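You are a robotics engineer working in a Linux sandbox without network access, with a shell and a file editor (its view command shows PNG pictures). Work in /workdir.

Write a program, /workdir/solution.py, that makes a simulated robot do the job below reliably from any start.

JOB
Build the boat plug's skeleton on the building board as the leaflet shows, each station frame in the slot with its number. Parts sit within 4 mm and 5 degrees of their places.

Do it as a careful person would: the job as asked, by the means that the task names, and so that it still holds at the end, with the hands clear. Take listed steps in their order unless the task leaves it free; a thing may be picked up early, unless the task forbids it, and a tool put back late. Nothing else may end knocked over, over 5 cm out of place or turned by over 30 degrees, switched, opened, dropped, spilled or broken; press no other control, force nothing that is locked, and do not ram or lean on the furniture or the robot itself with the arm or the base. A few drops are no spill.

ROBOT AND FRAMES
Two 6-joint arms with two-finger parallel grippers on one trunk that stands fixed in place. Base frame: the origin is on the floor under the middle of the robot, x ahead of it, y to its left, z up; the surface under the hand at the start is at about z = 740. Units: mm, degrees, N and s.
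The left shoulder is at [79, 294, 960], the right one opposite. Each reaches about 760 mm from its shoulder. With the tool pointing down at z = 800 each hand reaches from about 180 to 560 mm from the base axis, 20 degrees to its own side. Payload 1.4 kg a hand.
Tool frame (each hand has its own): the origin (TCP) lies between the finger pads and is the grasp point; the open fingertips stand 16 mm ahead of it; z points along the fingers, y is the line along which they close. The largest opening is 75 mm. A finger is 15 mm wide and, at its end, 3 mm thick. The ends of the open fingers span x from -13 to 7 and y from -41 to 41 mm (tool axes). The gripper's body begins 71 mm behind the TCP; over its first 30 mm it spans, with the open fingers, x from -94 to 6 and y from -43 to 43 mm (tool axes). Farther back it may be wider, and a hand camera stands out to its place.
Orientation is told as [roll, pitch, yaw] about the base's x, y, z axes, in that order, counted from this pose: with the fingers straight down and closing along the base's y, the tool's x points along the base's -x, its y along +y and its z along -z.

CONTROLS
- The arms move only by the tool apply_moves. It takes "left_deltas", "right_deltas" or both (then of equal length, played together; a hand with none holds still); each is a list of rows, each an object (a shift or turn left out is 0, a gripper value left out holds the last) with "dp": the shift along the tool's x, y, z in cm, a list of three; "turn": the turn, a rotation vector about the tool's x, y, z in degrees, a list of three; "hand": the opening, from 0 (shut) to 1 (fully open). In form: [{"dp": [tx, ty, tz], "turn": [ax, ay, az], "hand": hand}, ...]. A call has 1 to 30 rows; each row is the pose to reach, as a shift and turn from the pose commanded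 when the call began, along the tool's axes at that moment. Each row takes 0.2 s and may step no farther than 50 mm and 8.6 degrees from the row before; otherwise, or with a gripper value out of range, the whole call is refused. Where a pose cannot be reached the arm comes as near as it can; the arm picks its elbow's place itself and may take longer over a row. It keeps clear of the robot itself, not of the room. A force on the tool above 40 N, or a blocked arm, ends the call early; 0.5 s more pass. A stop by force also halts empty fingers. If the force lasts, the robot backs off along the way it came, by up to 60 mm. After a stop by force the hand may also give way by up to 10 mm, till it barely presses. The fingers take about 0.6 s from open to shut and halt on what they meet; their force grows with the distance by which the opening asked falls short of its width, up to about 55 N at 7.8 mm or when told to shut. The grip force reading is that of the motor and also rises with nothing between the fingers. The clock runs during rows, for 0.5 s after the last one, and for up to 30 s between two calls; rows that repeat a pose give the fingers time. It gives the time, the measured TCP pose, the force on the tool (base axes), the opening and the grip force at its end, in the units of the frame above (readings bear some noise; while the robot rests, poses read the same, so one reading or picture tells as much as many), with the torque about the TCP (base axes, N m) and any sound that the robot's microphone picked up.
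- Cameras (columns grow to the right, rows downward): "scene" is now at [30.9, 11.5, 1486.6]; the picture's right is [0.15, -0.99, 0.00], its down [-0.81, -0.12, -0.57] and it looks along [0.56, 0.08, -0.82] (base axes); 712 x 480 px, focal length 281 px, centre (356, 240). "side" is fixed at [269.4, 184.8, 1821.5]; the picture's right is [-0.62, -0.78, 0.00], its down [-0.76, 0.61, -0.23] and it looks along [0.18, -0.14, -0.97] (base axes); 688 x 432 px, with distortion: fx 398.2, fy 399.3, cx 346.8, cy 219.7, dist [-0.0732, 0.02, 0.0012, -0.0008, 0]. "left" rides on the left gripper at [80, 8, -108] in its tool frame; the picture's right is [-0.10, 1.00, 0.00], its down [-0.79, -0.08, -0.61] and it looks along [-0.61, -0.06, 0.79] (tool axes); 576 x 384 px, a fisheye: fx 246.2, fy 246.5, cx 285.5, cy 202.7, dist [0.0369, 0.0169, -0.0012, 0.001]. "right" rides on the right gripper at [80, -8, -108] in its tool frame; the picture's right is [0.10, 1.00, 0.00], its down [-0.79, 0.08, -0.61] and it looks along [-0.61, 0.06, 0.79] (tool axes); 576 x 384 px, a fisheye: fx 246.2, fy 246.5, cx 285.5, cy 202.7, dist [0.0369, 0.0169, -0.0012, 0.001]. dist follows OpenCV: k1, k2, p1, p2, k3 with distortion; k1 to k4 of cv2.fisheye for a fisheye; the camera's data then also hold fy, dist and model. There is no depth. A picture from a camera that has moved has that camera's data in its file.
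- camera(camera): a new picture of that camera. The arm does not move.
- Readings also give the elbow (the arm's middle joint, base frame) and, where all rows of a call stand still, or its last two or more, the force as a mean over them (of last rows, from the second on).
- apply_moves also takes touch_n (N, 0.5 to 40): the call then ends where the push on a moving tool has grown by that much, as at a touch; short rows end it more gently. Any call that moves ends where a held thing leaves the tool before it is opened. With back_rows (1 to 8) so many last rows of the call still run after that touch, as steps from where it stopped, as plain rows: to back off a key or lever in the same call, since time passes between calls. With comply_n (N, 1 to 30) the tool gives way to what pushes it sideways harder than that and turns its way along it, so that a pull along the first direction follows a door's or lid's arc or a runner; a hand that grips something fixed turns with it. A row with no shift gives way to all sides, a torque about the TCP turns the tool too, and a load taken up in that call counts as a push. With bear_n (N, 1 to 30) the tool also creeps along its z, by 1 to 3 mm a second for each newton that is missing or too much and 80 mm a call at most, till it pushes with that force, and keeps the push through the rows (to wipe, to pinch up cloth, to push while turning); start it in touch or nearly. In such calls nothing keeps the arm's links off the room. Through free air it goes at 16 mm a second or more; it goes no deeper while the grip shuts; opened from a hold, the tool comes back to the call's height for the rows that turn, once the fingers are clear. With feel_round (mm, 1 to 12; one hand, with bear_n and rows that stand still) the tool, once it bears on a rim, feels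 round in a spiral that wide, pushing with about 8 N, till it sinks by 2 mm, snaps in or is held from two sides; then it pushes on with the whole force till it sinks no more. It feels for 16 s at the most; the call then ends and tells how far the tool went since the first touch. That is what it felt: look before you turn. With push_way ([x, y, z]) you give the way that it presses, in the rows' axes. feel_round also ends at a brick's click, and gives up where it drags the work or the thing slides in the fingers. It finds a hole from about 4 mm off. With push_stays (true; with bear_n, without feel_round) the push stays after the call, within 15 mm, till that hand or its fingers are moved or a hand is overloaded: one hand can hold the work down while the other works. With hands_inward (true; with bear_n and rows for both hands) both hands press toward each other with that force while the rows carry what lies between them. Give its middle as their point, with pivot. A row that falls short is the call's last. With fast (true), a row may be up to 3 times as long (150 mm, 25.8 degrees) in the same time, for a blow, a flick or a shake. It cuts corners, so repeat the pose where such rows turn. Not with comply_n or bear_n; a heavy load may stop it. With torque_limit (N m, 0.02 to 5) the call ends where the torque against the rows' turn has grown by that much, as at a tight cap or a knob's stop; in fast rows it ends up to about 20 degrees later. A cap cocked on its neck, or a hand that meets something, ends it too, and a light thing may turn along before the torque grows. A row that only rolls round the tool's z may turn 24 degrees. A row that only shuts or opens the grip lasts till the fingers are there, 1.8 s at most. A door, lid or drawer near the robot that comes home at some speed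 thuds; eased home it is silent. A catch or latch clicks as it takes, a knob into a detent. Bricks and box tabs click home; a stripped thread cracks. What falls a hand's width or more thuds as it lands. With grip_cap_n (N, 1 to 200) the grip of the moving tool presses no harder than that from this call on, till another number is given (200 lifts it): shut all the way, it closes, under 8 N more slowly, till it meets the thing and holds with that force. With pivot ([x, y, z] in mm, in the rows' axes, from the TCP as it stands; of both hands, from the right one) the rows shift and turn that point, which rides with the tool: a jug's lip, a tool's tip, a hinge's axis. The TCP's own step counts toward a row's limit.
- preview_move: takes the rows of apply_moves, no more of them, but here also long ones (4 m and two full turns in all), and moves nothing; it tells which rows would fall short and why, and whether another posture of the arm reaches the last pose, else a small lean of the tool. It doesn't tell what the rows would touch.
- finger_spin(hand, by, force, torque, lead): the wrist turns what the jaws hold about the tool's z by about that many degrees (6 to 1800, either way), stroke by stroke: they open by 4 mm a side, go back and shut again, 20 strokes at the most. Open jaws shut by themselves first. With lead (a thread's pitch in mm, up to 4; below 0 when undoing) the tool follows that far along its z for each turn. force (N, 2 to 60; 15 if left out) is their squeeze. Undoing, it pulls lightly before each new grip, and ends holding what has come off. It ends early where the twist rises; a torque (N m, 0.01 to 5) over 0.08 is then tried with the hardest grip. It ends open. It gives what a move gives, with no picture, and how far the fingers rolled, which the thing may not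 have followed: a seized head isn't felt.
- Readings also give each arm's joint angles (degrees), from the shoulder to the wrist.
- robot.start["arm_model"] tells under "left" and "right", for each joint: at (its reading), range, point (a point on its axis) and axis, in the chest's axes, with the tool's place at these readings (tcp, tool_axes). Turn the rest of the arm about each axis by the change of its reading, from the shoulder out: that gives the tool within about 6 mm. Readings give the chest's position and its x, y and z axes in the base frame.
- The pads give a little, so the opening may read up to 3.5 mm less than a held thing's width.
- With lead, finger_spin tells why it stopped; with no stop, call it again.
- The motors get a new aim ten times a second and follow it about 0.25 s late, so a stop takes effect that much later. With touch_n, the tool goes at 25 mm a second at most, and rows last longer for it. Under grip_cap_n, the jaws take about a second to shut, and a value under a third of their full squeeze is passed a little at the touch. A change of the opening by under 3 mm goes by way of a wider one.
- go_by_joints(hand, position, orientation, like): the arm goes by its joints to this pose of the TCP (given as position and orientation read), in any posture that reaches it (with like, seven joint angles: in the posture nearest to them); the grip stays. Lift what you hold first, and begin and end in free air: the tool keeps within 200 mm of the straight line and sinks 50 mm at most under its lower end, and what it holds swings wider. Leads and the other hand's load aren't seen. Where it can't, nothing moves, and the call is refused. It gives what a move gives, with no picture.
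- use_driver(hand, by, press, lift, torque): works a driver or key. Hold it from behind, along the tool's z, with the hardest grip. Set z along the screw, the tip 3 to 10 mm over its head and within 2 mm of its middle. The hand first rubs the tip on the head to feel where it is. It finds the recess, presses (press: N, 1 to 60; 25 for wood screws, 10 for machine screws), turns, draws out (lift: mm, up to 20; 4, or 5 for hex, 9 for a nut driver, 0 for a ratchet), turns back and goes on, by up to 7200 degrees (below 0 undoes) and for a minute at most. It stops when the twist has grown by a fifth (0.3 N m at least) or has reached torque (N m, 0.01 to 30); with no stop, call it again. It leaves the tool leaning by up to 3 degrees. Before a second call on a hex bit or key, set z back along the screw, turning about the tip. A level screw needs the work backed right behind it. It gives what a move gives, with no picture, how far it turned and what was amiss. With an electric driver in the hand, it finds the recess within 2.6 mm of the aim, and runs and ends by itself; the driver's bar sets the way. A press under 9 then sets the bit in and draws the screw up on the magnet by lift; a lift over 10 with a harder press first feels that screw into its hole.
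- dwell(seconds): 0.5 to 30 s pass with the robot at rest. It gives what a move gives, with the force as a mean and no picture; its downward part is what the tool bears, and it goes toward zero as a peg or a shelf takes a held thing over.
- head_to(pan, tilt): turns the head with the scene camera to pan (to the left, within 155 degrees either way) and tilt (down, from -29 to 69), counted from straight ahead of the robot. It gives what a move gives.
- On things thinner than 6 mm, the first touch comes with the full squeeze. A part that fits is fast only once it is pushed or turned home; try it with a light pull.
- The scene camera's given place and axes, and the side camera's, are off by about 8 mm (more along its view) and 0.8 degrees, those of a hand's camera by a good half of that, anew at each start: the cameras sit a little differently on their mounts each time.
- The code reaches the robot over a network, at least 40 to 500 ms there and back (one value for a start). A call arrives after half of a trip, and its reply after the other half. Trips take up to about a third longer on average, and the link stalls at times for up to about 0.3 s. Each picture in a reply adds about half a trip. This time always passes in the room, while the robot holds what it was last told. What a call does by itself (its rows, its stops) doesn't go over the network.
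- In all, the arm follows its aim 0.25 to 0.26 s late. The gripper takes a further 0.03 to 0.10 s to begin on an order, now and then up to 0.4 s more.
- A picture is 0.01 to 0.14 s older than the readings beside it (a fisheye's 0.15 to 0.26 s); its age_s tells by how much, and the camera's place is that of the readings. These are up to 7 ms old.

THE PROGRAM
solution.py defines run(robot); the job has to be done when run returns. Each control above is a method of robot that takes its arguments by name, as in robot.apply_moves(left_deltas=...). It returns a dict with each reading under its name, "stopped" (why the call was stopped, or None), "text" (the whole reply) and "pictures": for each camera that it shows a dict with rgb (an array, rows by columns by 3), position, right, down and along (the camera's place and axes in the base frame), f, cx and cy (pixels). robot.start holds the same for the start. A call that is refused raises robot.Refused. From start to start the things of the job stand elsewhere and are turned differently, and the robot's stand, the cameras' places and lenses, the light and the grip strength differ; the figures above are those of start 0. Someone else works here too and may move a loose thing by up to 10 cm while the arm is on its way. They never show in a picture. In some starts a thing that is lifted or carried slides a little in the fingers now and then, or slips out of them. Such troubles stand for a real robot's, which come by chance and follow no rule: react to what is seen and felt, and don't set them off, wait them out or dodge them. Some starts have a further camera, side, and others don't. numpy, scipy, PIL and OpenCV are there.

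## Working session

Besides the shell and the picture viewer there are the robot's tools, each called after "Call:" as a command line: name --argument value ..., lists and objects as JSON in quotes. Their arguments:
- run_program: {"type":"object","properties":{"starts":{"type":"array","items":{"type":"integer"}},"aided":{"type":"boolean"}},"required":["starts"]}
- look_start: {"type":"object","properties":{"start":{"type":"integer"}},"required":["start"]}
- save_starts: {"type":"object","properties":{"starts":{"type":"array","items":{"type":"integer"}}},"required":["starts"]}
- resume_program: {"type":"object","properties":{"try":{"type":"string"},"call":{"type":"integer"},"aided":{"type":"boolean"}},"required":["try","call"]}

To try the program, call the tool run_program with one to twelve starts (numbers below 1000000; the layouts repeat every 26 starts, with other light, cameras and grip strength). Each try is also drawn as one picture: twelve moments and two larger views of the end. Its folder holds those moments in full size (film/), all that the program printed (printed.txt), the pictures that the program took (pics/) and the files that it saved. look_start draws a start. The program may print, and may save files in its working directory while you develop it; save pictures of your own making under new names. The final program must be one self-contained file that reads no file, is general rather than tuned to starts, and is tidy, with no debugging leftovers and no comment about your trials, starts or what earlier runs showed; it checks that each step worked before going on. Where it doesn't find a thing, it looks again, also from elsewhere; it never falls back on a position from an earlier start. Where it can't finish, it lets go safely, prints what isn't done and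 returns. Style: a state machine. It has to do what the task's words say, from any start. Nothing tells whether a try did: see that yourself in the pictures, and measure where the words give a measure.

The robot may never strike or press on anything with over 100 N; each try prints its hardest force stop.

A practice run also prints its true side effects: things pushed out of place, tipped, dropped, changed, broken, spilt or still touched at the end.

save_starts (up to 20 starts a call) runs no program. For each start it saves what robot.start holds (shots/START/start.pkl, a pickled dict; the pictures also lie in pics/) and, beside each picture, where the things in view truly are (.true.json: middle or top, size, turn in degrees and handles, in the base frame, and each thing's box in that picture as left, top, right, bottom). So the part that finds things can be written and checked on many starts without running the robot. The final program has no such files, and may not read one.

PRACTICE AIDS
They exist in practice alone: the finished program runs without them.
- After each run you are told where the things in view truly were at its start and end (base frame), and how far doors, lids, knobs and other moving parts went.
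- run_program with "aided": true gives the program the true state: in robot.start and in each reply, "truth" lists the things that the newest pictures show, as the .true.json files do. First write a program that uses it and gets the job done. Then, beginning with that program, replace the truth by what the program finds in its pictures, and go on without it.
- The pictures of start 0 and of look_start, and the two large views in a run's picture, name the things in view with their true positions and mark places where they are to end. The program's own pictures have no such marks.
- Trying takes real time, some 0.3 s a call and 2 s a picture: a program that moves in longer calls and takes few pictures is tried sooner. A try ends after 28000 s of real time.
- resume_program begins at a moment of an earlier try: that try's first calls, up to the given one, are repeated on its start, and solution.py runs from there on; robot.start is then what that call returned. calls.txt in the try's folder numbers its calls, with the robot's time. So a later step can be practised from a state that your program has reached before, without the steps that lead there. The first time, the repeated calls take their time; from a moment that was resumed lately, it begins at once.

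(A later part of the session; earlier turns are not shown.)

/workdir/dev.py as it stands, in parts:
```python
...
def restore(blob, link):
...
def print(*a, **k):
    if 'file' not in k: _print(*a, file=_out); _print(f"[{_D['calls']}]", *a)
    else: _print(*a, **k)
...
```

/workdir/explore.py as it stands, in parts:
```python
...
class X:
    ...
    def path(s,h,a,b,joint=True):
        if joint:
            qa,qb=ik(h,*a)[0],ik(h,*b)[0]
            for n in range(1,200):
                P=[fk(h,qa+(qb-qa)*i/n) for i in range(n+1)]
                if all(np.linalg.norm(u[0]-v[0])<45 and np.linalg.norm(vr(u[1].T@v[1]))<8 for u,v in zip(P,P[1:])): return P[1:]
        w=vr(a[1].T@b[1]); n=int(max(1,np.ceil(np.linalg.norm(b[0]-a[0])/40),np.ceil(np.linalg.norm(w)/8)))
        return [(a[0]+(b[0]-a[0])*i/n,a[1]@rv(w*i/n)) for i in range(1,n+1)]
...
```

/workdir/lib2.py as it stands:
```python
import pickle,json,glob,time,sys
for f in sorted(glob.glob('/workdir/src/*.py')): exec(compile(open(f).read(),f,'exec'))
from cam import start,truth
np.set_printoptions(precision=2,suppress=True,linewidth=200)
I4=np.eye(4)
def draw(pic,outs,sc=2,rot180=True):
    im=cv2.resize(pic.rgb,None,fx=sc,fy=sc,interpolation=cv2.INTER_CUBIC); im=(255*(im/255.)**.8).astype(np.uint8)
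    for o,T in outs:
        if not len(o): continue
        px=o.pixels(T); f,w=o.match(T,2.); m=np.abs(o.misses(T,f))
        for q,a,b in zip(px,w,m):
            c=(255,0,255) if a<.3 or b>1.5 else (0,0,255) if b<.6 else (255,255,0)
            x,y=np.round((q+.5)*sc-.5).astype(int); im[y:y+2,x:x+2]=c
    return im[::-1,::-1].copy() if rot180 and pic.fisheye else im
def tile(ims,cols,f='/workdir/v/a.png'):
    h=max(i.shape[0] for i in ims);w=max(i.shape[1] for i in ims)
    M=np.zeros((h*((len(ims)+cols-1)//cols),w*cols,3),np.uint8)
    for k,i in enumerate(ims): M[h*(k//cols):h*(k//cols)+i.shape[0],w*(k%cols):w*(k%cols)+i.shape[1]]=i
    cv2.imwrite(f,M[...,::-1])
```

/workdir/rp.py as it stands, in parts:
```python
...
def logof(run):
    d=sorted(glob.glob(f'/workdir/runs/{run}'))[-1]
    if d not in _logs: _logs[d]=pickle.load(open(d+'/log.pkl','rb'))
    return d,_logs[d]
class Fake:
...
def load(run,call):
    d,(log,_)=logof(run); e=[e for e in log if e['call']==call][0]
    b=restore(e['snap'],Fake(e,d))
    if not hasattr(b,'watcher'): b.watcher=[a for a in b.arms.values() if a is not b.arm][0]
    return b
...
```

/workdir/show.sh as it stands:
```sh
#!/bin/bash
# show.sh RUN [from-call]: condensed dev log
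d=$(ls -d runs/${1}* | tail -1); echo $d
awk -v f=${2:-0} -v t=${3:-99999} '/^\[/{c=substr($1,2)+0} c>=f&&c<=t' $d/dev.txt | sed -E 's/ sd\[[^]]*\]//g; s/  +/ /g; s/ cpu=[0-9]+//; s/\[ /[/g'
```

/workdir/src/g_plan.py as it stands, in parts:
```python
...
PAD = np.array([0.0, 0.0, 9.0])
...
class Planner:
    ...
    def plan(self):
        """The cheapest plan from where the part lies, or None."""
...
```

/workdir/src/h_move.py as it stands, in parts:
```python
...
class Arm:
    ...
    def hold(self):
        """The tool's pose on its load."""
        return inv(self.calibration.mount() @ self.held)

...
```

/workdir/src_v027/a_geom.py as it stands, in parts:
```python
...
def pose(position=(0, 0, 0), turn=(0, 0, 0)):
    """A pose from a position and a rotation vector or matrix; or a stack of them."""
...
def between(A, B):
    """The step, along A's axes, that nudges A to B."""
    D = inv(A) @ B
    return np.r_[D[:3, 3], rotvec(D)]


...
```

```bash
cd /workdir; ./show.sh 030_start40 500 700 | grep -v " board \|calibrate\|read_racks\|missing \[\] \[\]\|seated" | cut -c1-200
```

```text
runs/030_start40
[501] t=1157 watch stringer real=1629
 outlook [296 -12 877][-16 -24 24]
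[503] t=1164 align stringer real=1639
 p504 load 0.84/110 [0.03 -0. 0.07 0. 0.06 0.2 ]
 TRUTH curved s est-true [-0.2 1.1 -1.4] tilt 1 0.7 yaw -0.2 w 11.1
 p505 side 0.49/166 [0.2 -0.29 1.02 0.29 0.21 -0.2 ] | 0.49/166 [0.17 -0.13 1.03 0.29 0.22 -0.17] 
 >>>> at [0.39 1.34 44.12 0.68 -0.07 -0.15] F [-1.4, -0.4, -0.3]
 settle right dq [0.02 0.17 -0.55 0.34 0.1 0.09] d [0.91 0.28 1.11] F [-1.8, -1.8, -0.2]
[506] t=1169 insert stringer real=1648
 p508 load 0.89/99 [0. -0. 0.04 0.02 0.03 0.12]
 TRUTH curved s est-true [0.6 0.8 -1.1] tilt 0 0.2 yaw -0.1 w 11.1
 p509 side 0.63/175 [-0.01 0.5 0.94 0.3 0.28 0.03] TRUTH curved s est-true [0.6 0.4 -0.1] tilt 0 0.5 yaw -0.1
 >>>> at [0.54 1.04 6.34 0.49 0.23 -0.07] F [-2.0, -0.6, 0.5]
 p511 load 0.90/91 [-0.18 -0.01 -0.01 -0.01 -0.04 -0.09]
 TRUTH curved s est-true [0.9 0.8 -0.5] tilt 0 0.4 yaw -0.3 w 11.1
 p512 side 0.68/171 [0. 0.78 0.05 0.4 0.24 0.04] TRUTH curved s est-true [0.9 0.1 -0.4] tilt 0 0.6 yaw -0.3
 >>>> at [-0.9 -0.69 -0. 0.2 0.58 -0.25] F [1.2, 1.6, 5.9]
[512] t=1180 release stringer real=1674
[514] t=1185 inspect stringer real=1678
 >>>> FINAL stringer [-0.27 -0.1 0.81 0.1 1.78 0.1 ]
[515] t=1185 survey stringer real=1680
 p523 find missing ['keel batten', 'fin'] [0.45, 0.46, 0.43, 0.44, 0.42, 0.42, 0.4, 0.39, 0.39, 0.37, 0.37, 0.35, 0.37, 0.35, 0.35, 0.32, 0.34, 0.32, 0.34, 0.32, 0.33, 0.29, 0.33, 0.28, 0.31, 0.25, 0.
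 p525 find missing ['keel batten', 'fin'] [0.42, 0.43, 0.13, 0.06, 0.43, 0.44, 0.44, 0.39, 0.44, 0.38, 0.4, 0.36, 0.37, 0.36, 0.36, 0.35, 0.36, 0.35, 0.34, 0.32, 0.31, 0.32, 0.3, 0.3, 0.29, 0.29, 0.29
 p527 find missing ['keel batten', 'fin'] [0.47, 0.48, 0.1, 0.06, 0.44, 0.42, 0.27, 0.26, 0.35, 0.35]
 p529 find missing ['keel batten', 'fin'] [0.44, 0.43, 0.09, 0.06, 0.45, 0.42, 0.36, 0.32, 0.26, 0.29]
[529] t=1211 choose stringer real=1709
 plan keel batten right 18.1 final [434 -195 760][0 -25 89] [535 -221 831][0 -25 90]
[529] t=1211 approach keel batten real=1710
 p532 confirm keel batten 0.59/111 [-0.55 0.29 -0.02 -0.08 0.04 -0.08] | 0.59/109 [-0.59 7.92 0.08 -0.2 0.06 -0.04]
[532] t=1220 grasp keel batten real=1718
 settle right dq [0.02 0.01 0. -0.16 0.11 0.01] d [0.63 -0.01 -0.08] F [-1.0, -0.6, 0.4]
Setback: the fingers missed the keel batten.
[535] t=1229 recover keel batten real=1725
[537] t=1232 survey real=1727
 p542 find missing ['fin'] [0.43, 0.4, 0.99, 0.66, 0.08, 0.05, 0.6, 0.58, 0.34, 0.35, 0.34, 0.29]
 p544 find missing ['fin'] [0.09, 0.05, 0.35, 0.34, 0.28, 0.36]
 p546 find missing ['fin'] [0.1, 0.06, 0.38, 0.35, 0.35, 0.25]
 p548 find missing ['fin'] [0.06, 0.06, 0.34, 0.24, 0.28, 0.34]
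[548] t=1249 choose real=1744
[548] t=1249 search real=1744
[548] t=1249 choose real=1744
[548] t=1249 review real=1744
[550] t=1254 choose real=1750
 plan keel batten right 16.3 final [429 -186 761][0 -5 -88] [535 -212 831][0 -5 -90]
[550] t=1254 approach keel batten real=1750
 p552 confirm keel batten 0.29/243 [15.84 0.59 -0. 0.13 0.12 -4.89] | 0.19/243 [-12.79 -1.51 0.01 -0.05 -0.08 -2.52]
Setback: the keel batten is not where it was.
[552] t=1260 recover keel batten real=1755
[554] t=1264 survey real=1757
 p559 find missing ['fin'] [0.99, 0.65, 0.08, 0.05, 0.59, 0.58, 0.35, 0.31, 0.34, 0.3]
 p561 find missing ['fin'] [0.09, 0.21, 0.27, 0.33, 0.27, 0.34]
 p563 find missing ['fin'] [0.11, 0.07, 0.34, 0.24, 0.34, 0.33]
 p565 find missing ['fin'] [0.3, 0.06, 0.35, 0.28, 0.3, 0.35]
[565] t=1279 choose real=1771
[565] t=1279 search real=1771
[565] t=1279 choose real=1771
[565] t=1279 review real=1771
[567] t=1284 choose real=1776
 plan keel batten right 20.3 final [429 -185 761][0 -5 -88] [535 -212 831][0 -5 -90]
[567] t=1284 approach keel batten real=1777
 p569 confirm keel batten 0.29/242 [15.93 0.4 0.02 0.1 0.11 -5.01] | 0.17/221 [-7.08 -1.33 -0.02 -0.06 -0.04 0.66]
Setback: the keel batten is not where it was.
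[569] t=1291 recover keel batten real=1782
[571] t=1295 survey real=1784
 p576 find missing ['fin'] [0.99, 0.69, 0.08, 0.05, 0.37, 0.32, 0.32, 0.27]
 p578 find missing ['fin'] [0.09, 0.06, 0.28, 0.33, 0.27, 0.34]
 p580 find missing ['fin'] [0.1, 0.06, 0.33, 0.34, 0.27, 0.35]
 p582 find missing ['fin'] [0.22, 0.06, 0.33, 0.23, 0.28, 0.35]
[582] t=1310 choose real=1797
[582] t=1310 search real=1797
 likely keel batten 16 [(array([436.68, -80.41, 751.35]), array([-0.97, -0. , 0.24]))]
[602] t=1350 choose real=1842
[602] t=1350 examine real=1842
 likely keel batten 16 [(array([436.71, -63.66, 746.69]), array([-1. , -0. , 0.01]))]
 PINPOINT keel batten 17 144 best [0.9 0.9 0.9 0.7] (array([437.93, -81.27, 745.93]), array([-1., 0., 0.]), 'TRUTH keel bat est-true [-0.2 -0. -0.1] tilt 90 89.9 yaw -0.2')
[615] t=1387 choose real=1882
[615] t=1387 review real=1882
[617] t=1402 choose real=1891
 plan keel batten left 65.6 PASS [193 -18 1001][48 -11 16] [421 30 758][0 10 92] [278 61 989][-44 14 28]
[617] t=1402 approach keel batten real=1894
 p622 confirm keel batten 0.69/168 [0.41 0.14 0.03 -0.1 0.21 -0.11]
[622] t=1416 grasp keel batten real=1904
 settle left dq [-0.1 -0.37 -0.03 0.72 0.11 -1.11] d [-1.5 1.54 2.37] F [-0.5, 3.1, 4.1]
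 p627 load 0.51/210 [0.01 0.24 -3.3 1.81 0.07 -0. ]
 TRUTH keel bat est-true [0.7 3. 0.3] tilt 91 90.3 yaw -0.2 w 14.7
[627] t=1427 carry keel batten real=1913
[629] t=1434 hand_over keel batten real=1919
 p630 load 0.47/173 [0.02 0.09 -1. 0.65 0.04 0. ] | 0.56/169 [-30.11 -4.23 -1.36 1.13 -0.92 -17.63]
 TRUTH keel bat est-true [-0.2 -0.8 -3.1] tilt 48 47.9 yaw -1.0 w 14.5
 p633 side 0.79/113 [-4.72 0.49 2.04 0.51 1.04 -0.85] TRUTH keel bat est-true [-0.5 0.7 1.5] tilt 48 48.9 yaw -2.2
 p635 side 0.80/137 [-0.18 -0.61 0.84 -0.12 0.42 0.12] TRUTH keel bat est-true [-0.6 -0.1 2.1] tilt 48 49.4 yaw -2.0
 settle right dq [-0.01 -0.05 0.04 0.3 -0. -0.09] d [-0.75 -0.78 -0.41] F [-1.2, -0.8, -1.1]
 p644 load 0.61/340 [-0.05 -0.01 0.09 -0.04 -0.33 -0.1 ]
 TRUTH keel bat est-true [-0.4 0.1 2.4] tilt 48 48.9 yaw -2.2 w 11.2
 replan right 11.6 final [536 -113 831][0 -25 90]
[644] t=1467 carry keel batten real=1963
[647] t=1476 watch keel batten real=1975
 outlook [372 17 872][-12 -30 37]
[649] t=1483 align keel batten real=1983
 p650 load 0.64/295 [-0.08 -0.01 0.1 -0.04 0.16 0.06]
 TRUTH keel bat est-true [-0.3 -2.2 -1.7] tilt 1 0.5 yaw 0.4 w 11.2
 p651 side 0.74/140 [0.19 1.02 1.67 0.31 0.17 0.42] TRUTH keel bat est-true [-0. -1.3 -0.1] tilt 1 0.1 yaw 0.8
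 >>>> at [1.94 -1.37 42.43 -0.14 0.02 -0.2 ] F [-3.3, -0.3, 0.1]
 settle right dq [-0.03 -0.02 0.28 0.07 0.14 0.02] d [-1.13 -1.12 -1.24] F [1.0, 0.2, 0.4]
[652] t=1488 insert keel batten real=1992
 p654 load 0.65/195 [-0.07 -0.03 -0.06 -0.02 0.05 -0.39]
 TRUTH keel bat est-true [0.4 -1.1 -0.2] tilt 0 0.1 yaw 0.3 w 11.2
 p655 side 0.60/176 [0.16 1.51 -0.16 -0.2 0.16 0.05] TRUTH keel bat est-true [0.6 0.5 -0.4] tilt 0 0.3 yaw 0.3
 >>>> at [-0.41 0.37 27.14 -0.24 0.16 -0.7 ] F [-3.1, -1.0, 0.2]
 p657 load 0.55/279 [-0.24 -0.02 -0.06 -0.01 0.05 -0.1 ]
 TRUTH keel bat est-true [0.4 1. 0. ] tilt 1 0.4 yaw -0.0 w 11.2
 p658 side 0.50/172 [0.08 -1.67 -0.58 -0.06 -0.1 0.08] | 0.48/172 [0.09 6.08 -0.49 -0.04 -0.04 0.21] TRUTH keel bat est-true [0.5 -0.6 -0.6] tilt 1 0.5 yaw 0.1
 >>>> at [0.68 0.36 -0.07 -0.02 -0.55 0.06] F [2.1, -0.4, 8.5]
[658] t=1500 release keel batten real=2021
[660] t=1507 inspect keel batten real=2030
 >>>> FINAL keel batten [0.14 0.36 0.04 0.01 0.4 0.02]
[661] t=1507 survey keel batten real=2032
 p669 find missing ['fin'] [0.99, 0.67, 0.1, 0.07, 0.34, 0.33, 0.3, 0.28]
 p671 find missing ['fin'] [0.09, 0.04, 0.31, 0.35, 0.24, 0.34]
 p673 find missing ['fin'] [0.11, 0.05, 0.35, 0.32, 0.34, 0.27]
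 p675 find missing ['fin'] [0.31, 0.3, 0.32, 0.35, 0.27, 0.34]
[675] t=1530 choose keel batten real=2054
 plan rudder left 20.0 RELAY [412 225 767][0 0 56] [298 158 767][0 0 75]
[675] t=1530 approach rudder real=2054
 p678 confirm rudder 0.85/48 [0.45 -0.38 -0.03 0.25 0.03 0.32] | 0.62/54 [-0.13 0.32 -0.01 0.03 0.33 0.68]
[678] t=1537 grasp rudder real=2061
 settle left dq [0.02 -0.06 0.13 -0.15 0.07 -0.11] d [-0.07 0.1 -0.1 ] F [0.3, 0.2, 0.6]
 p683 load 0.72/128 [-0.04 0.06 0.01 0.02 0.06 0.07]
 TRUTH rudder est-true [2. -1.1 0.5] tilt 0 0.1 yaw -0.9 w 11.2
[683] t=1547 carry rudder real=2071
Setback: DROPPED rudder left the tool.
[685] t=1550 recover rudder real=2074
[687] t=1553 survey real=2077
 p692 find missing ['fin'] [0.12, 0.1, 0.34, 0.31, 0.29, 0.33]
 p694 find missing ['fin'] [0.1, 0.05, 0.34, 0.26, 0.22, 0.32]
 p696 find missing ['fin'] [0.07, 0.06, 0.35, 0.33, 0.33, 0.33]
 p698 find missing ['fin'] [0.06, 0.07, 0.38, 0.26, 0.27, 0.37]
[698] t=1567 choose real=2092
[698] t=1567 search real=2092
 likely rudder 16 [(array([390.96, 234.52, 748.4 ]), array([0.99, 0.09, -0.11]))]
```

```bash
cd /workdir; d=runs/030_start40; ls $d | head -20 | tr '\n' ' '; sed -n '230,252p' $d/calls.txt | cut -c1-260; cat h16.py
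```

```text
calls.txt dev.txt film film.png log.pkl p0009.png p0012.png p0014.png p0016.png p0018.png p0023.png p0025.png p0027.png p0030.png p0032.png p0036.png p0040.png p0045.png p0048.png p0051.png 230 543.7 s apply_moves
231 544.0 s camera
232 545.5 s apply_moves
233 551.2 s apply_moves
234 552.5 s apply_moves
235 554.5 s apply_moves
236 554.8 s camera
237 558.3 s apply_moves
238 561.1 s apply_moves
239 563.8 s apply_moves
240 565.7 s apply_moves
241 567.6 s apply_moves
242 567.9 s camera
243 581.2 s apply_moves
244 583.9 s apply_moves
245 586.9 s apply_moves
246 587.2 s camera
247 591.9 s apply_moves
248 594.0 s apply_moves
249 595.2 s apply_moves
250 597.3 s apply_moves
251 600.1 s apply_moves
252 602.2 s apply_moves
exec(open('rp.py').read())
run,call=sys.argv[1],int(sys.argv[2])
d,(log,snaps)=logof(run)
k=[k for k in snaps if k[1]=='carry' and k[0]==call][-1]
e=[e for e in log if e['call']<=call][-1]
b=restore(snaps[k],Fake(e,d)); plan,arm=b.plan,b.arm
over = 0 if plan.next_grip else plan.part.depth + 12
posture=arm.calibration.joints(shifted(plan.target, UP * over) @ arm.hold)[0]
O=b.bench.obstacles(); P=np.array(arm.route(posture,O,None,b.bench.board[0,3]-LANES))
for q in P:
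    T=arm.calibration.tool(q); L=T@inv(arm.hold); pts=carry(L,plan.part.shape.cloud(5))
    print(T[:3,3].round(),q.round(),'low',pts[:,2].min().round(),'rise',O.rise(pts,180).round(),'tilt',round(tilt_of(L)),'yaw',round(yaw_of(L)))
```

```bash
cd /workdir; python3 h16.py 030_start40 236 | cut -c1-160; cat > h23.py <<'E'
exec(open('rp.py').read())
d,(log,snaps)=logof('030_start40')
for k in snaps:
    if 236<=k[0]<=246:
        e=[e for e in log if e['call']<=k[0]][-1]
        b=restore(snaps[k],Fake(e,d)); print(k,b.arm.aim.round())
for e in log:
    if 236<=e['call']<=246: print(e['call'],e['read']['right_joint angles'],e['read']['right_position'],e['read']['right_orientation'], [(t['name'],t['centre'],t['tilt']) for t in e['truth'] if t['name'][:3] in('fin','kee')])
E
python3 h23.py
```

```text
[ 390. -448.  808.] [-25.  30. 107.  42.  70. -85.] low 768.0 rise -3.0 tilt 0 yaw 60
[ 382. -448.  806.] [-26.  29. 109.  41.  70. -86.] low 765.0 rise 0.0 tilt 0 yaw 60
[ 380. -429.  818.] [-23.  26. 111.  41.  71. -79.] low 776.0 rise -11.0 tilt 2 yaw 57
[ 380. -413.  836.] [-19.  23. 111.  44.  73. -73.] low 794.0 rise -29.0 tilt 3 yaw 55
[ 380. -396.  854.] [-16.  20. 110.  46.  74. -68.] low 811.0 rise 6.0 tilt 4 yaw 52
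[ 380. -375.  863.] [-12.  18. 110.  46.  76. -60.] low 820.0 rise 0.0 tilt 5 yaw 49
[ 379. -350.  864.] [ -8.  17. 111.  45.  78. -52.] low 820.0 rise 0.0 tilt 7 yaw 45
[ 379. -325.  864.] [ -3.  17. 112.  43.  80. -43.] low 819.0 rise 1.0 tilt 8 yaw 41
[ 379. -301.  862.] [  2.  17. 113.  42.  82. -35.] low 817.0 rise 0.0 tilt 8 yaw 37
[ 379. -277.  857.] [  6.  17. 113.  40.  84. -26.] low 812.0 rise -1.0 tilt 9 yaw 33
[ 379. -259.  841.] [  9.  19. 115.  35.  86. -20.] low 796.0 rise -14.0 tilt 9 yaw 30
[ 379. -239.  828.] [ 13.  21. 116.  32.  88. -14.] low 784.0 rise 0.0 tilt 8 yaw 26
[ 379. -215.  831.] [ 17.  21. 115.  32.  90.  -6.] low 786.0 rise 0.0 tilt 8 yaw 22
[ 379. -190.  833.] [ 21.  22. 113.  32.  92.   2.] low 789.0 rise 1.0 tilt 7 yaw 18
[ 379. -166.  836.] [ 24.  22. 112.  32.  94.  10.] low 792.0 rise 1.0 tilt 6 yaw 14
[ 379. -142.  836.] [ 28.  23. 110.  32.  96.  17.] low 793.0 rise 0.0 tilt 5 yaw 10
[ 379. -121.  847.] [ 31.  23. 107.  34.  98.  23.] low 805.0 rise 0.0 tilt 3 yaw 6
[379. -98. 846.] [ 34.  25. 106.  34. 100.  30.] low 805.0 rise 0.0 tilt 1 yaw 2
[387. -82. 845.] [ 35.  27. 103.  34. 101.  34.] low 805.0 rise 0.0 tilt 0 yaw 0
[411. -82. 845.] [ 33.  31.  97.  36. 101.  32.] low 805.0 rise 0.0 tilt 0 yaw 0
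[436. -82. 845.] [ 32.  35.  90.  38. 100.  30.] low 805.0 rise 0.0 tilt 0 yaw 0
[460. -82. 845.] [ 30.  39.  82.  40. 100.  29.] low 805.0 rise 0.0 tilt 0 yaw 0
[485. -82. 845.] [29. 44. 74. 44. 99. 27.] low 805.0 rise 0.0 tilt 0 yaw 0
[508. -82. 840.] [27. 50. 66. 46. 99. 26.] low 799.0 rise 0.0 tilt 0 yaw 0
[533. -82. 840.] [26. 56. 54. 52. 98. 25.] low 799.0 rise 0.0 tilt 0 yaw 0
[534. -82. 832.] [26. 57. 54. 50. 98. 25.] low 792.0 rise 8.0 tilt 0 yaw 0
[534. -82. 827.] [26. 57. 55. 49. 98. 25.] low 787.0 rise 13.0 tilt 0 yaw 0
(236, 'carry') [-25.  30. 106.  43.  70. -85.]
(239, 'recover') [27. 56. 54. 64. 92. 26.]
(240, 'recover') [27. 53. 53. 57. 98. 26.]
(241, 'put_back') [27. 54. 40. 70. 98. 26.]
(242, 'carry') [27. 54. 40. 70. 98. 26.]
(245, 'set_down') [-27.  27. 102.  50.  63. -87.]
236 [-25.0, 30.5, 0.0, 106.0, 42.3, 69.8, -84.8] [399.8, -440.3, 805.8] [0.6, -20.2, 59.9] [('keel fin', [356.0, -346.0, 767.0], 0), ('keel batten', [440.0, -74.0, 760.0], 0)]
242 [26.7, 53.1, 0.0, 40.1, 67.9, 97.9, 26.1] [526.2, -69.8, 923.7] [1.6, -20.4, -1.0] [('keel fin', [329.0, -333.0, 746.0], 90), ('keel batten', [452.0, -75.0, 755.0], 63)]
246 [-27.1, 26.7, 0.0, 101.9, 48.8, 62.7, -86.3] [411.6, -438.0, 848.0] [-1.1, -27.4, 60.2] [('keel fin', [329.0, -333.0, 746.0], 90), ('keel batten', [452.0, -75.0, 755.0], 63)]
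```

```bash
cd /workdir; cat src/e_arm.py
```

```text
# ---------------------------------------------------------------------------
# The arms: kinematics, and what lies between their readings and the truth
# ---------------------------------------------------------------------------

SIDES, OTHER_HAND = {"left": 1, "right": -1}, {"left": "right", "right": "left"}
UPPER_ARM, FOREARM, WRIST_LINK = 264.0, math.hypot(245, 60), 74.0
FOREARM_BEND = math.atan2(60, 245)
WRIST_TO_TCP = np.array([44.0, 0.0, 166.3])
JOINT_LOW = np.array([-148, -88, 33, -88, 2, -118.0])
JOINT_HIGH = np.array([173, 118, 165, 88, 178, 118.0])
# Sections of a finger: z, the x of its back, and how far its inner and outer faces stand from the pad.
FINGER = np.array([(-49.3, -63, 2.9, 23.7), (-18.8, -36.6, 1.5, 11), (-10, -28, 0.6, 7.5), (16, -6, 0, 2.9)])
HAND_BALLS = np.array([(-44, 0, -85, 80), (-44, 0, -160, 55), (72, 0, -112, 40), (-10, 0, -20, 50.0)])


def about(axis, degrees):
    """Rotation matrices about one of the three axes, for any array of angles."""
    angle = np.radians(degrees)
    i, j = (axis + 1) % 3, (axis + 2) % 3
    R = np.zeros(np.shape(angle) + (3, 3))
    R[..., axis, axis] = 1
    R[..., i, i] = R[..., j, j] = np.cos(angle)
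    R[..., j, i] = np.sin(angle)
    R[..., i, j] = -R[..., j, i]
    return R


def arm_links(side, q):
    """The shoulder, elbow, wrist and hand points, and the tool's pose, at joint angles q (..., 6)."""
    A = about(2, -side * q[..., 0])
    points = [A @ (20, 0, 0) + (60, 300 * side, 960)]
    for k, zero, link in ((1, 0, (0, 0, UPPER_ARM)), (2, 90, (245, 0, 60)), (3, 90, (0, 0, -WRIST_LINK))):
        A = A @ about(1, q[..., k] - zero)
        points.append(points[-1] + A @ link)
    A = A @ about(0, side * (q[..., 4] - 90)) @ about(2, side * q[..., 5]) @ DOWN
    return np.stack(points, -2), pose(points[-1] + A @ WRIST_TO_TCP, A)


def forward(side, q):
    return arm_links(side, q)[1]


def arms_gap(side, q, other):
    """The least distance between one arm at postures q and the other arm, both taken as balls."""
    centres = []
    for s, posture in ((side, q), (-side, other)):
        points, tool = arm_links(s, posture)
        links = [points[..., :3, :] * share + points[..., 1:, :] * (1 - share) for share in (0, 0.33, 0.67)]
        centres.append(np.concatenate(links + [carry(tool, HAND_BALLS[:, :3])], -2))
    radii = np.r_[np.full(9, 50), HAND_BALLS[:, 3]]
    apart = np.linalg.norm(centres[0][..., None, :] - centres[1][..., None, :, :], axis=-1)
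    return (apart - radii - radii[:, None]).min((-2, -1))


def joint_margin(q):
    return np.minimum(q - JOINT_LOW, JOINT_HIGH - q).min(-1)


def joints_for(side, T):
    """Joint angles for tool poses; the elbow comes out overstretched where one is too far."""
    x, y, z = np.moveaxis(T[..., :3, 3] - T[..., :3, :3] @ WRIST_TO_TCP - (60, 300 * side, 960), -1, 0)
    swing = np.arctan2(y, x)
    M = about(2, -np.degrees(swing)) @ T[..., :3, :3] @ DOWN
    pitch = np.arctan2(M[..., 0, 2], M[..., 2, 2])
    out, z = np.hypot(x, y) + WRIST_LINK * np.sin(pitch) - 20, z + WRIST_LINK * np.cos(pitch)
    fold = (out ** 2 + z ** 2 - UPPER_ARM ** 2 - FOREARM ** 2) / (2 * UPPER_ARM * FOREARM)
    elbow = np.arccos(np.clip(fold, -1, 1))
    lean = np.arctan2(out, z) - np.arctan2(FOREARM * np.sin(elbow), UPPER_ARM + FOREARM * np.cos(elbow))
    elbow = elbow + FOREARM_BEND
    return np.degrees(np.stack([-side * swing, lean, elbow, pitch - lean - elbow + math.pi,
                                math.pi / 2 - side * np.arcsin(np.clip(M[..., 1, 2], -1, 1)),
                                side * np.arctan2(M[..., 1, 0], M[..., 1, 1])], -1))


def tool_pose(position, angles):
    return pose(position, Rotation.from_euler("xyz", angles, degrees=True).as_matrix() @ DOWN)


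def park_pose(side):
    """Where an arm waits, out of the head camera's view of the table: position and orientation."""
    return [200, 500 * side, 990], [0, 0, 50 * side]


def park_posture(side):
    return joints_for(side, tool_pose(*park_pose(side)))


def read_pose(reply, hand):
    return tool_pose(reply[hand + "_position"], reply[hand + "_orientation"])


class Calibration:
    """A Kalman filter for one arm's errors, in the frame that the board sets.

    Its state: joint offsets (6), offsets that belong to the present posture (6), sag under the
    arm's weight (4), the shift of the arm's foot (3) and of the camera on its mount (6).
    """

    LOCAL = np.array([0.08, 0.1, 0.15, 0.2, 0.2, 0.2])
    BORNE = np.array([[1.5, 1, 1], [0, 1, 1], [0, 0, 1], [0, 0, 1]])

    def __init__(self, side, mount):
        self.side, self.nominal = side, mount
        self.state = np.zeros(25)
        self.state[12:16] = -0.04, -0.35, -0.15, -0.8
        self.cov = spread_of(1.3, 1.2, 1.5, 2, 2, 3, *self.LOCAL, 0.1, 0.2, 0.3, 0.4,
                             12, 12, 4, 4.5, 3.5, 5, 0.4, 0.4, 0.4)
        self.posture = None

    def errors(self, q, state):
        """How far the true joint angles lie from the read ones."""
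        points, tool = arm_links(self.side, q)
        masses = np.stack([points[..., 1, :], points[..., 2, :], tool[..., :3, :] @ (-44, 0, -120, 1)], -2)
        levers = self.BORNE @ masses - self.BORNE.sum(1)[:, None] * points
        across = about(2, -self.side * q[..., 0])[..., 1]
        axes = np.stack([across] * 3 + [self.side * unit(np.cross(tool[..., :3, 2], across))], -2)
        torques = (levers[..., 1] * axes[..., 0] - levers[..., 0] * axes[..., 1]) / 100
        return state[:6] + state[6:12] + (state[12:16] * torques) @ np.eye(4, 6, 1)

    def tool(self, q, state=None):
        """The tool's true pose at the read joint angles q."""
        x = self.state if state is None else state
        return shifted(forward(self.side, q + self.errors(q, x)), x[16:19])

    def joints(self, T):
        """The joint readings at which the tool truly has pose T, and how far they are from their limits."""
        true = joints_for(self.side, shifted(T, -self.state[16:19]))
        q = true - self.errors(true - self.state[:6], self.state)
        return q, np.minimum(joint_margin(q), true[..., 2] - JOINT_LOW[2])

    def mount(self, state=None):
        x = self.state if state is None else state
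        return pose(x[19:22], x[22:25]) @ self.nominal

    def camera(self, q, state=None):
        return self.tool(q, state) @ self.mount(state)

    def arrive(self, q):
        """Forgets what belonged to the last posture, as far as the arm has left it."""
        if self.posture is not None:
            keep = np.ones(25)
            keep[6:12] = math.exp(-0.1 - np.linalg.norm(q - self.posture) / 40)
            self.state *= keep
            self.cov *= np.outer(keep, keep)
            self.cov[6:12, 6:12] += np.diag(self.LOCAL ** 2 * (1 - keep[6:12] ** 2))
        self.posture = q

    def expect(self, sight):
        """Where `sight(state)` should lie in the camera, how that hangs on the state, and its spread."""
        guess = sight(self.state)
        J = np.array([between(guess, sight(self.state + 0.01 * e)) for e in np.eye(25)]).T / 0.01
        return guess, J, J @ self.cov @ J.T + 1e-4 * np.eye(6)

    def learn(self, sight, fit):
        """Takes in a fit, whose starting spread also held that of the seen thing's own pose."""
        J, spread = self.expect(sight)[1], np.linalg.inv(fit.stiffness)
        gain = self.cov @ J.T @ fit.stiffness
        own = J @ gain @ fit.step
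        self.state += gain @ fit.step
        for _ in range(2):
            self.state += gain @ (own - between(fit.guess, sight(self.state)))
        self.cov -= gain @ (spread - fit.cov) @ gain.T


@functools.lru_cache(64)
def gripper_shapes(width):
    """The fingers, and the body above them, at an opening in mm."""
    fingers = [([[(6, s * (width / 2 + inner), z), (6, s * (width / 2 + outer), z),
                  (back, s * (width / 2 + 0.4 * inner + 0.6 * outer), z), (back, s * (width / 2 + inner), z)]
                 for z, back, inner, outer in FINGER], "black") for s in (1, -1)]
    roots = [([[(8, s * (width / 2 + 1), z), (8, s * (width / 2 + 29), z),
                (back, s * (width / 2 + 29), z), (back, s * (width / 2 + 1), z)]
               for z, back in ((-48, -64), (-62, -96), (-72, -96))], "black") for s in (1, -1)]
    span = max(48, width / 2 + 29)
    body = [box((-96, 9), (-span, span), (-100, -58), "black"), box((-80, -8), (-36, 36), (-200, -100), "black")]
    return Shape(fingers), Shape(roots + body)


@functools.lru_cache(64)
def gripper_cloud(width):
    """Points on the gripper and its camera, for clearance checks."""
    fingers, body = gripper_shapes(width)
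    camera = Shape([box((64, 98), (-24, 24), (-126, -92), "black"), box((0, 70), (-14, 14), (-135, -115), "black")])
    return np.concatenate([fingers.cloud(5), body.cloud(16), camera.cloud(10)])
```

```bash
cd /workdir; cat > h23.py <<'E'
exec(open('rp.py').read())
d,(log,snaps)=logof('030_start40')
for k in snaps:
    if 205<=k[0]<=250:
        e=[e for e in log if e['call']<=k[0]][-1]
        b=restore(snaps[k],Fake(e,d)); print(k,b.arm.hand,b.arm.aim.round(), between(b.arm.grip.hold,b.arm.hold) if b.arm.load else None, b.arm.grip.hold[:3,3], b.plan.grip.hold[:3,3] if b.plan else None)
for e in log:
    if 205<=e['call']<=256 and e['cam']=='right': print(e['call'],e['read']['right_joint angles'], [(t['name'],t['centre'],t['tilt']) for t in e['truth'] if t['name'][:3] in('fin','kee','thi')])
E
python3 h23.py; grep -n "true side\|pushed\|tipped\|hardest" -i runs/030_start40/printed.txt | head; ls runs/030_start40/film
```

```text
(207, 'calibrate') left [-54.   3.  99.  78.  90.  -4.] None [-5.79  0.   49.89] [-5.79  0.   49.89]
(207, 'read_racks') left [-54.   3.  99.  78.  90.  -4.] None [-5.79  0.   49.89] [-5.79  0.   49.89]
(207, 'choose') left [-54.   3.  99.  78.  90.  -4.] None [-5.79  0.   49.89] [-5.79  0.   49.89]
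(207, 'approach') left [-54.   3.  99.  78.  90.  -4.] None [-5.79  0.   49.89] [-3.08  0.   51.46]
(209, 'grasp') right [-24.  46.  67.  48.  81. -23.] None [  0.   -12.36   4.44] [-3.08  0.   51.46]
(214, 'carry') right [-23.  53.  62.  47.  82. -22.] [-0.28 -0.29 -0.37 -0.4   0.01 -0.  ] [-3.08  0.   51.46] [-3.08  0.   51.46]
(216, 'recover') right [-24.  45.  73.  43.  82. -23.] [-0.28 -0.29 -0.37 -0.4   0.01 -0.  ] [-3.08  0.   51.46] [-3.08  0.   51.46]
(217, 'put_back') right [-24.  43.  66.  53.  82. -23.] [-0.28 -0.29 -0.37 -0.4   0.01 -0.  ] [-3.08  0.   51.46] [-3.08  0.   51.46]
(218, 'carry') right [-24.  43.  66.  53.  82. -23.] [ 15.69   0.05 -43.66  -0.62   3.11  -0.55] [-3.08  0.   51.46] [-32.76   0.05  87.12]
(220, 'set_down') right [-28.  26. 100.  54.  73. -88.] [ 15.69   0.05 -43.66  -0.62   3.11  -0.55] [-3.08  0.   51.46] [-32.76   0.05  87.12]
(223, 'release') right [-28.  29. 103.  49.  73. -88.] [ 15.64   0.07 -43.65  -0.57   3.09  -0.52] [-3.08  0.   51.46] [-32.76   0.05  87.12]
(225, 'choose') right [-29.  26. 100.  55.  73. -90.] None [-3.08  0.   51.46] [-32.76   0.05  87.12]
(225, 'search') right [-29.  26. 100.  55.  73. -90.] None [-3.08  0.   51.46] [-32.76   0.05  87.12]
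(225, 'review') right [-29.  26. 100.  55.  73. -90.] None [-3.08  0.   51.46] [-32.76   0.05  87.12]
(228, 'choose') right [ 7. 27. 76. 51. 92.  6.] None [-3.08  0.   51.46] [-32.76   0.05  87.12]
(228, 'approach') right [ 7. 27. 76. 51. 92.  6.] None [-3.08  0.   51.46] [-3.08  0.   41.46]
(231, 'grasp') right [-29.  26. 101.  52.  69. -89.] None [-3.08  0.   51.46] [-3.08  0.   41.46]
(236, 'carry') right [-25.  30. 106.  43.  70. -85.] [-0.44 -0.13  1.16 -0.28 -0.1   0.14] [-3.08  0.   41.46] [-3.08  0.   41.46]
(239, 'recover') right [27. 56. 54. 64. 92. 26.] [-0.44 -0.13  1.16 -0.28 -0.1   0.14] [-3.08  0.   41.46] [-3.08  0.   41.46]
(240, 'recover') right [27. 53. 53. 57. 98. 26.] [-0.44 -0.13  1.16 -0.28 -0.1   0.14] [-3.08  0.   41.46] [-3.08  0.   41.46]
(241, 'put_back') right [27. 54. 40. 70. 98. 26.] [-0.44 -0.13  1.16 -0.28 -0.1   0.14] [-3.08  0.   41.46] [-3.08  0.   41.46]
(242, 'carry') right [27. 54. 40. 70. 98. 26.] [-17.16   0.27 -32.92  -0.44  -6.82  -0.1 ] [-3.08  0.   41.46] [ 1.78  0.27 78.26]
(245, 'set_down') right [-27.  27. 102.  50.  63. -87.] [-17.16   0.27 -32.92  -0.44  -6.82  -0.1 ] [-3.08  0.   41.46] [ 1.78  0.27 78.26]
(248, 'release') right [-27.  31. 103.  45.  63. -86.] [-17.06   0.24 -32.89  -0.53  -6.82   0.02] [-3.08  0.   41.46] [ 1.78  0.27 78.26]
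(250, 'choose') right [-29.  27. 101.  51.  62. -90.] None [-3.08  0.   41.46] [ 1.78  0.27 78.26]
(250, 'search') right [-29.  27. 101.  51.  62. -90.] None [-3.08  0.   41.46] [ 1.78  0.27 78.26]
(250, 'review') right [-29.  27. 101.  51.  62. -90.] None [-3.08  0.   41.46] [ 1.78  0.27 78.26]
209 [-24.1, 45.8, 0.0, 67.4, 48.8, 81.9, -22.2] [('third station frame', [540.0, -495.0, 789.0], 0), ('keel fin', [356.0, -346.0, 767.0], 0), ('keel batten', [440.0, -74.0, 760.0], 0)]
214 [-22.9, 53.6, 0.0, 61.5, 46.8, 82.0, -21.8] [('third station frame', [539.0, -494.0, 815.0], 0), ('keel fin', [356.0, -346.0, 767.0], 0), ('keel batten', [440.0, -74.0, 760.0], 0)]
218 [-24.4, 43.4, 0.0, 66.2, 52.1, 81.8, -22.6] [('third station frame', [541.0, -495.0, 838.0], 0), ('keel fin', [356.0, -346.0, 767.0], 0), ('keel batten', [440.0, -74.0, 760.0], 0)]
221 [-27.9, 25.8, 0.0, 100.6, 53.6, 73.3, -88.0] [('third station frame', [402.0, -439.0, 808.0], 3), ('keel fin', [356.0, -346.0, 767.0], 0), ('keel batten', [440.0, -74.0, 760.0], 0)]
228 [6.5, 27.2, 0.0, 76.4, 51.5, 91.7, 5.4] [('third station frame', [402.0, -438.0, 780.0], 0), ('keel fin', [356.0, -346.0, 767.0], 0), ('keel batten', [440.0, -74.0, 760.0], 0)]
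231 [-28.8, 26.3, 0.0, 101.1, 52.3, 70.0, -87.9] [('third station frame', [402.0, -438.0, 780.0], 0), ('keel fin', [356.0, -346.0, 767.0], 0), ('keel batten', [440.0, -74.0, 760.0], 0)]
236 [-25.0, 30.5, 0.0, 106.0, 42.3, 69.8, -84.8] [('third station frame', [400.0, -437.0, 808.0], 0), ('keel fin', [356.0, -346.0, 767.0], 0), ('keel batten', [440.0, -74.0, 760.0], 0)]
242 [26.7, 53.1, 0.0, 40.1, 67.9, 97.9, 26.1] [('third station frame', [520.0, -69.0, 886.0], 7), ('keel fin', [329.0, -333.0, 746.0], 90), ('keel batten', [452.0, -75.0, 755.0], 63)]
246 [-27.1, 26.7, 0.0, 101.9, 48.8, 62.7, -86.3] [('third station frame', [411.0, -439.0, 811.0], 1), ('keel fin', [329.0, -333.0, 746.0], 90), ('keel batten', [452.0, -75.0, 755.0], 63)]
253 [6.7, 24.8, 0.0, 80.2, 48.6, 92.0, 5.0] [('third station frame', [413.0, -435.0, 780.0], 0), ('keel fin', [329.0, -333.0, 746.0], 90), ('keel batten', [452.0, -75.0, 755.0], 63)]
256 [-27.9, 26.5, 0.0, 101.1, 50.4, 69.2, -87.2] [('third station frame', [413.0, -435.0, 780.0], 0), ('keel fin', [329.0, -333.0, 746.0], 90), ('keel batten', [452.0, -75.0, 755.0], 63)]
00_0s.png
01_234s.png
02_709s.png
03_1004s.png
04_1205s.png
05_1274s.png
06_1455s.png
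07_1531s.png
08_1568s.png
09_1754s.png
10_1850s.png
11_1873s.png
```

```bash
cd /workdir; for r in 28 34 42 32 39; do echo == $r; grep -n "Setback" runs/030_start$r/dev.txt | cut -c1-130; done; ./show.sh 030_start28 255 276 | grep -v " board " | cut -c1-170;  ./show.sh 030_start28 585 600 | grep -v " board " | cut -c1-170
```

```text
== 28
137:Setback: DROPPED frame 2 left the tool.
203:Setback: DROPPED frame 3 left the tool.
313:Setback: the frame 4 has slid in the fingers.
589:Setback: DROPPED rudder left the tool.
706:Setback: the fin has slid in the fingers.
== 34
278:Setback: DROPPED frame 6 left the tool.
369:Setback: DROPPED stringer left the tool.
431:Setback: the stringer has slid in the fingers.
616:Setback: DROPPED fin left the tool.
627:Setback: the fin could not be stood upright.
== 42
163:Setback: DROPPED frame 2 left the tool.
290:Setback: DROPPED frame 4 left the tool.
447:Setback: the stringer has slid in the fingers.
571:Setback: DROPPED keel batten left the tool.
== 32
313:Setback: DROPPED frame 6 left the tool.
404:Setback: DROPPED stringer left the tool.
594:Setback: DROPPED rudder left the tool.
619:Setback: the rudder is not where it was.
642:Setback: the rudder has slid in the fingers.
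671:Setback: the rudder has slid in the fingers.
683:Setback: the rudder could not be stood upright.
== 39
116:Setback: DROPPED frame 1 left the tool.
257:Setback: DROPPED frame 3 left the tool.
379:Setback: DROPPED frame 5 left the tool.
682:Setback: the right arm cannot go straight there.
runs/030_start28
[259] t=652 calibrate frame 3 real=897
[259] t=652 read_racks frame 3 real=897
[259] t=652 choose frame 3 real=897
 plan frame 4 left 9.3 final [478 397 800][0 -30 -1] [474 -25 808][0 -30 -1]
[259] t=652 approach frame 4 real=897
 p261 confirm frame 4 0.69/98 [-0.66 -0.34 -0.24 0.18 -0.05 -0.18]
[261] t=656 grasp frame 4 real=905
 settle left dq [0.1 0.07 -0.04 -0.09 0.05 -0.07] d [0.55 -0.52 -0.2 ] F [-1.3, 0.6, -0.1]
 p266 load 0.59/218 [-0.05 0.26 -0.15 0.38 -0.08 0.26]
 TRUTH fourth s est-true [-0.5 0.4 0.3] tilt 0 0.5 yaw -0.1 w 11.5
[266] t=667 carry frame 4 real=916
[270] t=679 watch frame 4 real=931
 outlook [503 -235 884][15 -28 13]
[271] t=684 align frame 4 real=939
 p272 load 0.27/201 [0.01 -0.22 0.01 -0.61 -0.01 0.25] | 0.27/207 [-14.87 -0.05 6.16 -0.4 6.87 0.29]
 TRUTH fourth s est-true [-3.1 -0.5 -3.7] tilt 36 40.7 yaw -0.1 w 11.2
 p273 side 0.82/147 [3.4 0.29 6.89 0.03 -3.18 0.29] TRUTH fourth s est-true [0.2 -0.4 -0.2] tilt 37 37.5 yaw 0.1
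Setback: the frame 4 has slid in the fingers.
[273] t=684 recover frame 4 real=965
runs/030_start28
[585] t=1434 grasp fin real=1886
 settle right dq [-0.2 0.28 -0.31 -0.18 0.15 -0.2 ] d [1.89 -2.1 -0.55] F [-1.0, -0.1, -0.5]
 p590 load 0.81/92 [-0.07 0.03 0.28 -0.01 0.09 0.05]
 TRUTH keel fin est-true [1. 1. 0.6] tilt 0 0.3 yaw 0.2 w 10.9
[590] t=1444 carry fin real=1895
[593] t=1454 watch fin real=1903
 outlook [338 125 863][-10 -33 39]
[595] t=1460 align fin real=1916
 p596 load 0.34/94 [0.53 -0. -0.04 0. 0.42 0.12] | 0.26/87 [-0.54 -18.79 4.76 -11.98 0.36 -0.44]
 TRUTH keel fin est-true [0.7 -0.6 -0.1] tilt 1 0.5 yaw 0.3 w 10.6
 p597 side 0.92/63 [0.83 -0.22 0.28 -0.11 -0.27 0.06] TRUTH keel fin est-true [1.4 -0.7 0.1] tilt 1 0.7 yaw -0.6
Setback: the fin has slid in the fingers.
[597] t=1460 recover fin real=1932
```

```bash
cd /workdir; ./show.sh 030_start34 355 372 | grep -v " board " | cut -c1-170;  ./show.sh 030_start42 355 372 | grep -v " board " | cut -c1-170; ./show.sh 030_start39 560 582 | grep -v " board " | cut -c1-170
```

```text
runs/030_start34
[356] t=723 grasp stringer real=1035
 settle right dq [-0.01 -0.02 0.23 -0.18 0.23 0.03] d [-0.36 -1.11 -0.56] F [-0.4, 0.0, 0.2]
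 p361 load 0.65/116 [1.2 0.08 -0.03 -0.16 -0.46 -0.53]
 TRUTH curved s est-true [1.4 1.4 0.2] tilt 0 0.6 yaw -0.7 w 11.2
[361] t=732 carry stringer real=1045
[363] t=737 watch stringer real=1051
 outlook [464 67 892][-12 -35 1]
[365] t=743 align stringer real=1060
 p366 load 0.72/118 [0.06 0.07 -0.05 -0.08 -0.18 -0.06]
 TRUTH curved s est-true [1.2 1.4 -2.2] tilt 1 0.3 yaw -0.3 w 11.2
 p367 side 0.74/333 [-0.21 -0.6 1.03 0.01 0.28 -0.01] | 0.74/330 [0.6 5.56 0.72 -0.13 0.25 0.31] TRUTH curved s est-true [2.1 33.9 -1.4] tilt 1 0.3 yaw 3.3
Setback: the stringer has slid in the fingers.
[367] t=743 recover stringer real=1066
runs/030_start42
[356] t=754 grasp stringer real=1122
 settle right dq [-0.01 0.03 -0.09 0.05 0.04 -0.17] d [0.54 0.01 0.12] F [-0.7, -0.3, -0.3]
 p361 load 0.61/133 [1.36 0.25 0.03 -0.17 -0.38 -0.64]
 TRUTH curved s est-true [1.4 0.5 0.2] tilt 0 0.4 yaw -0.7 w 11.0
[361] t=763 carry stringer real=1133
[363] t=768 watch stringer real=1140
 outlook [467 74 892][-12 -35 1]
[365] t=775 align stringer real=1149
 p366 load 0.78/126 [0.27 0.26 0.03 -0.1 -0.08 -0.1 ]
 TRUTH curved s est-true [0. 1. -1.9] tilt 1 0.5 yaw -0.1 w 11.0
 p367 side 0.73/352 [0.19 -0.52 0.67 0.01 0.32 -0.15] | 0.71/343 [0.16 0.22 0.68 -0. 0.3 -0.08] TRUTH curved s est-true [0.9 22.1 -1.2] tilt 1 0.6 yaw 2.2
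Setback: the stringer has slid in the fingers.
[367] t=775 recover stringer real=1154
runs/030_start39
[564] t=1209 carry fin real=1618
[567] t=1218 watch fin real=1630
 outlook [350 124 862][-10 -33 39]
[569] t=1224 align fin real=1638
 p570 load 0.76/120 [-0.06 0. 0.15 -0.03 0.06 -0.16]
 TRUTH keel fin est-true [0.4 0.9 -0.9] tilt 2 1.8 yaw -0.3 w 11.2
 p571 side 0.85/72 [0.43 -2.07 0.68 -0.27 -0.11 0.26] TRUTH keel fin est-true [0.8 -1.1 -0.1] tilt 2 2.0 yaw 0.0
 p571 seated keel batten 0.67/169 [0.11 0.52 -0.15 -0.07 0.62 -0.11]
 >>>> at [0.01 -3.64 25.01 -0.63 -2.47 0.11] F [0.5, 0.9, 0.1]
 settle right dq [0.01 0.33 -0.94 0.32 0.15 0.03] d [1.48 0.59 1.41] F [-2.7, -1.7, -0.7]
[572] t=1230 insert fin real=1648
 p574 load 0.84/124 [-0.06 0.05 0.11 -0.05 -0.16 -0.23]
 TRUTH keel fin est-true [0.5 -1. 0.2] tilt 0 0.1 yaw -0.5 w 11.2
 p575 side 0.88/52 [0.13 0.2 -0.18 0.16 0.02 -0.04] TRUTH keel fin est-true [0.7 -0.9 -1. ] tilt 0 0.3 yaw -0.5
 p575 seated keel batten 0.53/176 [-0.07 -0.47 -0.02 0.03 0.44 -0.02]
 >>>> at [0.49 0.53 0.06 0.24 -0.35 -0.49] F [3.1, 2.4, 5.5]
[575] t=1233 release fin real=1664
Setback: the right arm cannot go straight there.
[576] t=1235 recover fin real=1666
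```

```bash
cd /workdir; ls runs | sed -E 's/_start.*//' | uniq -c | tr '\n' ' '; cat > h24.py <<'E'
exec(open('rp.py').read())
import os
for d in sorted(glob.glob('runs/0[23]*')):
    if int(d[5:8])<21 or not os.path.exists(d+'/log.pkl'): continue
    log,snaps=pickle.load(open(d+'/log.pkl','rb'))
    last=None; n=0; out=[]
    for k in snaps:
        if k[1] not in('carry','watch','align','insert','recover','put_back','set_down','release','hand_over'):
            last=None; continue
        try: b=restore(snaps[k],None)
        except Exception as e: break
        a=b.arm
        if not a.load: last=None; continue
        h=a.hold
        if last is None: last=(a.hand,a.grip.hold); n+=1
        if last[0]==a.hand:
            s=between(last[1]@pose(PAD),h@pose(PAD))
            if np.abs(s).max()>6: out.append(f"   {k} {a.load.name} {s[[0,2,4]].round()}")
        last=(a.hand,h)
    print(d[5:],n); 
    for o in out: print(o)
E
python3 h24.py 2>&1 | awk '/^0/{h=$0; c++; next} {if(h){print h; h=""} print} END{print c}' | head -120
```

```text
      1 002       1 004       1 005       1 006       1 007       2 008       1 009       1 010       1 011       1 012       1 013       1 014       1 015       1 016       3 017       6 018      12 019       4 020       1 021       1 022       1 023      12 024       3 025      12 026       2 027      12 028       1 029      12 030 024_start21 20
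   (842, 'carry') fin [-11.  -3. -13.]
026_start3 2
   (44, 'put_back') bow block [1. 0. 2.]
027_start1 18
   (509, 'insert') stringer [ 8. -2. -0.]
   (515, 'release') stringer [-9.  2. -1.]
028_start26 19
   (125, 'release') stern block [-15. -23.   1.]
   (333, 'carry') frame 6 [7. 5. 3.]
   (522, 'release') fin [ 28. -23.   1.]
028_start28 6
   (150, 'insert') frame 1 [-12. -19. -38.]
   (160, 'align') frame 1 [ -3.  -8. -59.]
   (162, 'recover') frame 1 [  4.  -2. -18.]
   (214, 'carry') frame 2 [ -3. -12.   1.]
028_start29 17
   (45, 'put_back') bow block [1. 1. 1.]
028_start35 18
   (108, 'carry') frame 1 [ -7. -12.   1.]
   (540, 'release') fin [ -2. -24.  -1.]
030_start28 21
   (121, 'carry') frame 2 [ 26. -32.   5.]
   (273, 'recover') frame 4 [-12. -24. -32.]
   (597, 'recover') fin [-17. -18.  -0.]
030_start32 21
   (507, 'carry') rudder [  3. -16. -14.]
   (535, 'recover') rudder [  1.  -9. -29.]
   (553, 'recover') rudder [-10.  -5. -48.]
030_start34 16
   (367, 'recover') stringer [33. -8. -0.]
   (374, 'carry') stringer [-35.  14.  -0.]
   (516, 'carry') fin [ 18. -24.  -0.]
030_start38 18
   (209, 'carry') frame 2 [ 19. -50.   7.]
   (358, 'carry') frame 6 [6. 6. 4.]
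   (478, 'align') keel batten [  0.   1. -11.]
   (537, 'carry') fin [43. -8.  0.]
030_start40 20
   (218, 'carry') frame 3 [ 16. -43.   3.]
   (242, 'carry') frame 3 [-18. -34.  -7.]
   (313, 'carry') frame 4 [1. 9. 4.]
   (320, 'insert') frame 4 [ 1. -7. -3.]
030_start41 18
   (139, 'carry') stern block [  1. -25.  -1.]
   (240, 'carry') frame 3 [ 10. -46.   3.]
030_start42 20
   (257, 'carry') frame 4 [-37.  -8.  22.]
   (367, 'recover') stringer [21. -5. -0.]
030_start45 18
   (72, 'carry') stern block [ -0. -12.  -3.]
   (284, 'carry') frame 4 [ 16. -46.   2.]
   (392, 'insert') stringer [ 7. -1. -0.]
   (408, 'align') stringer [ -8.   2. -10.]
56
```

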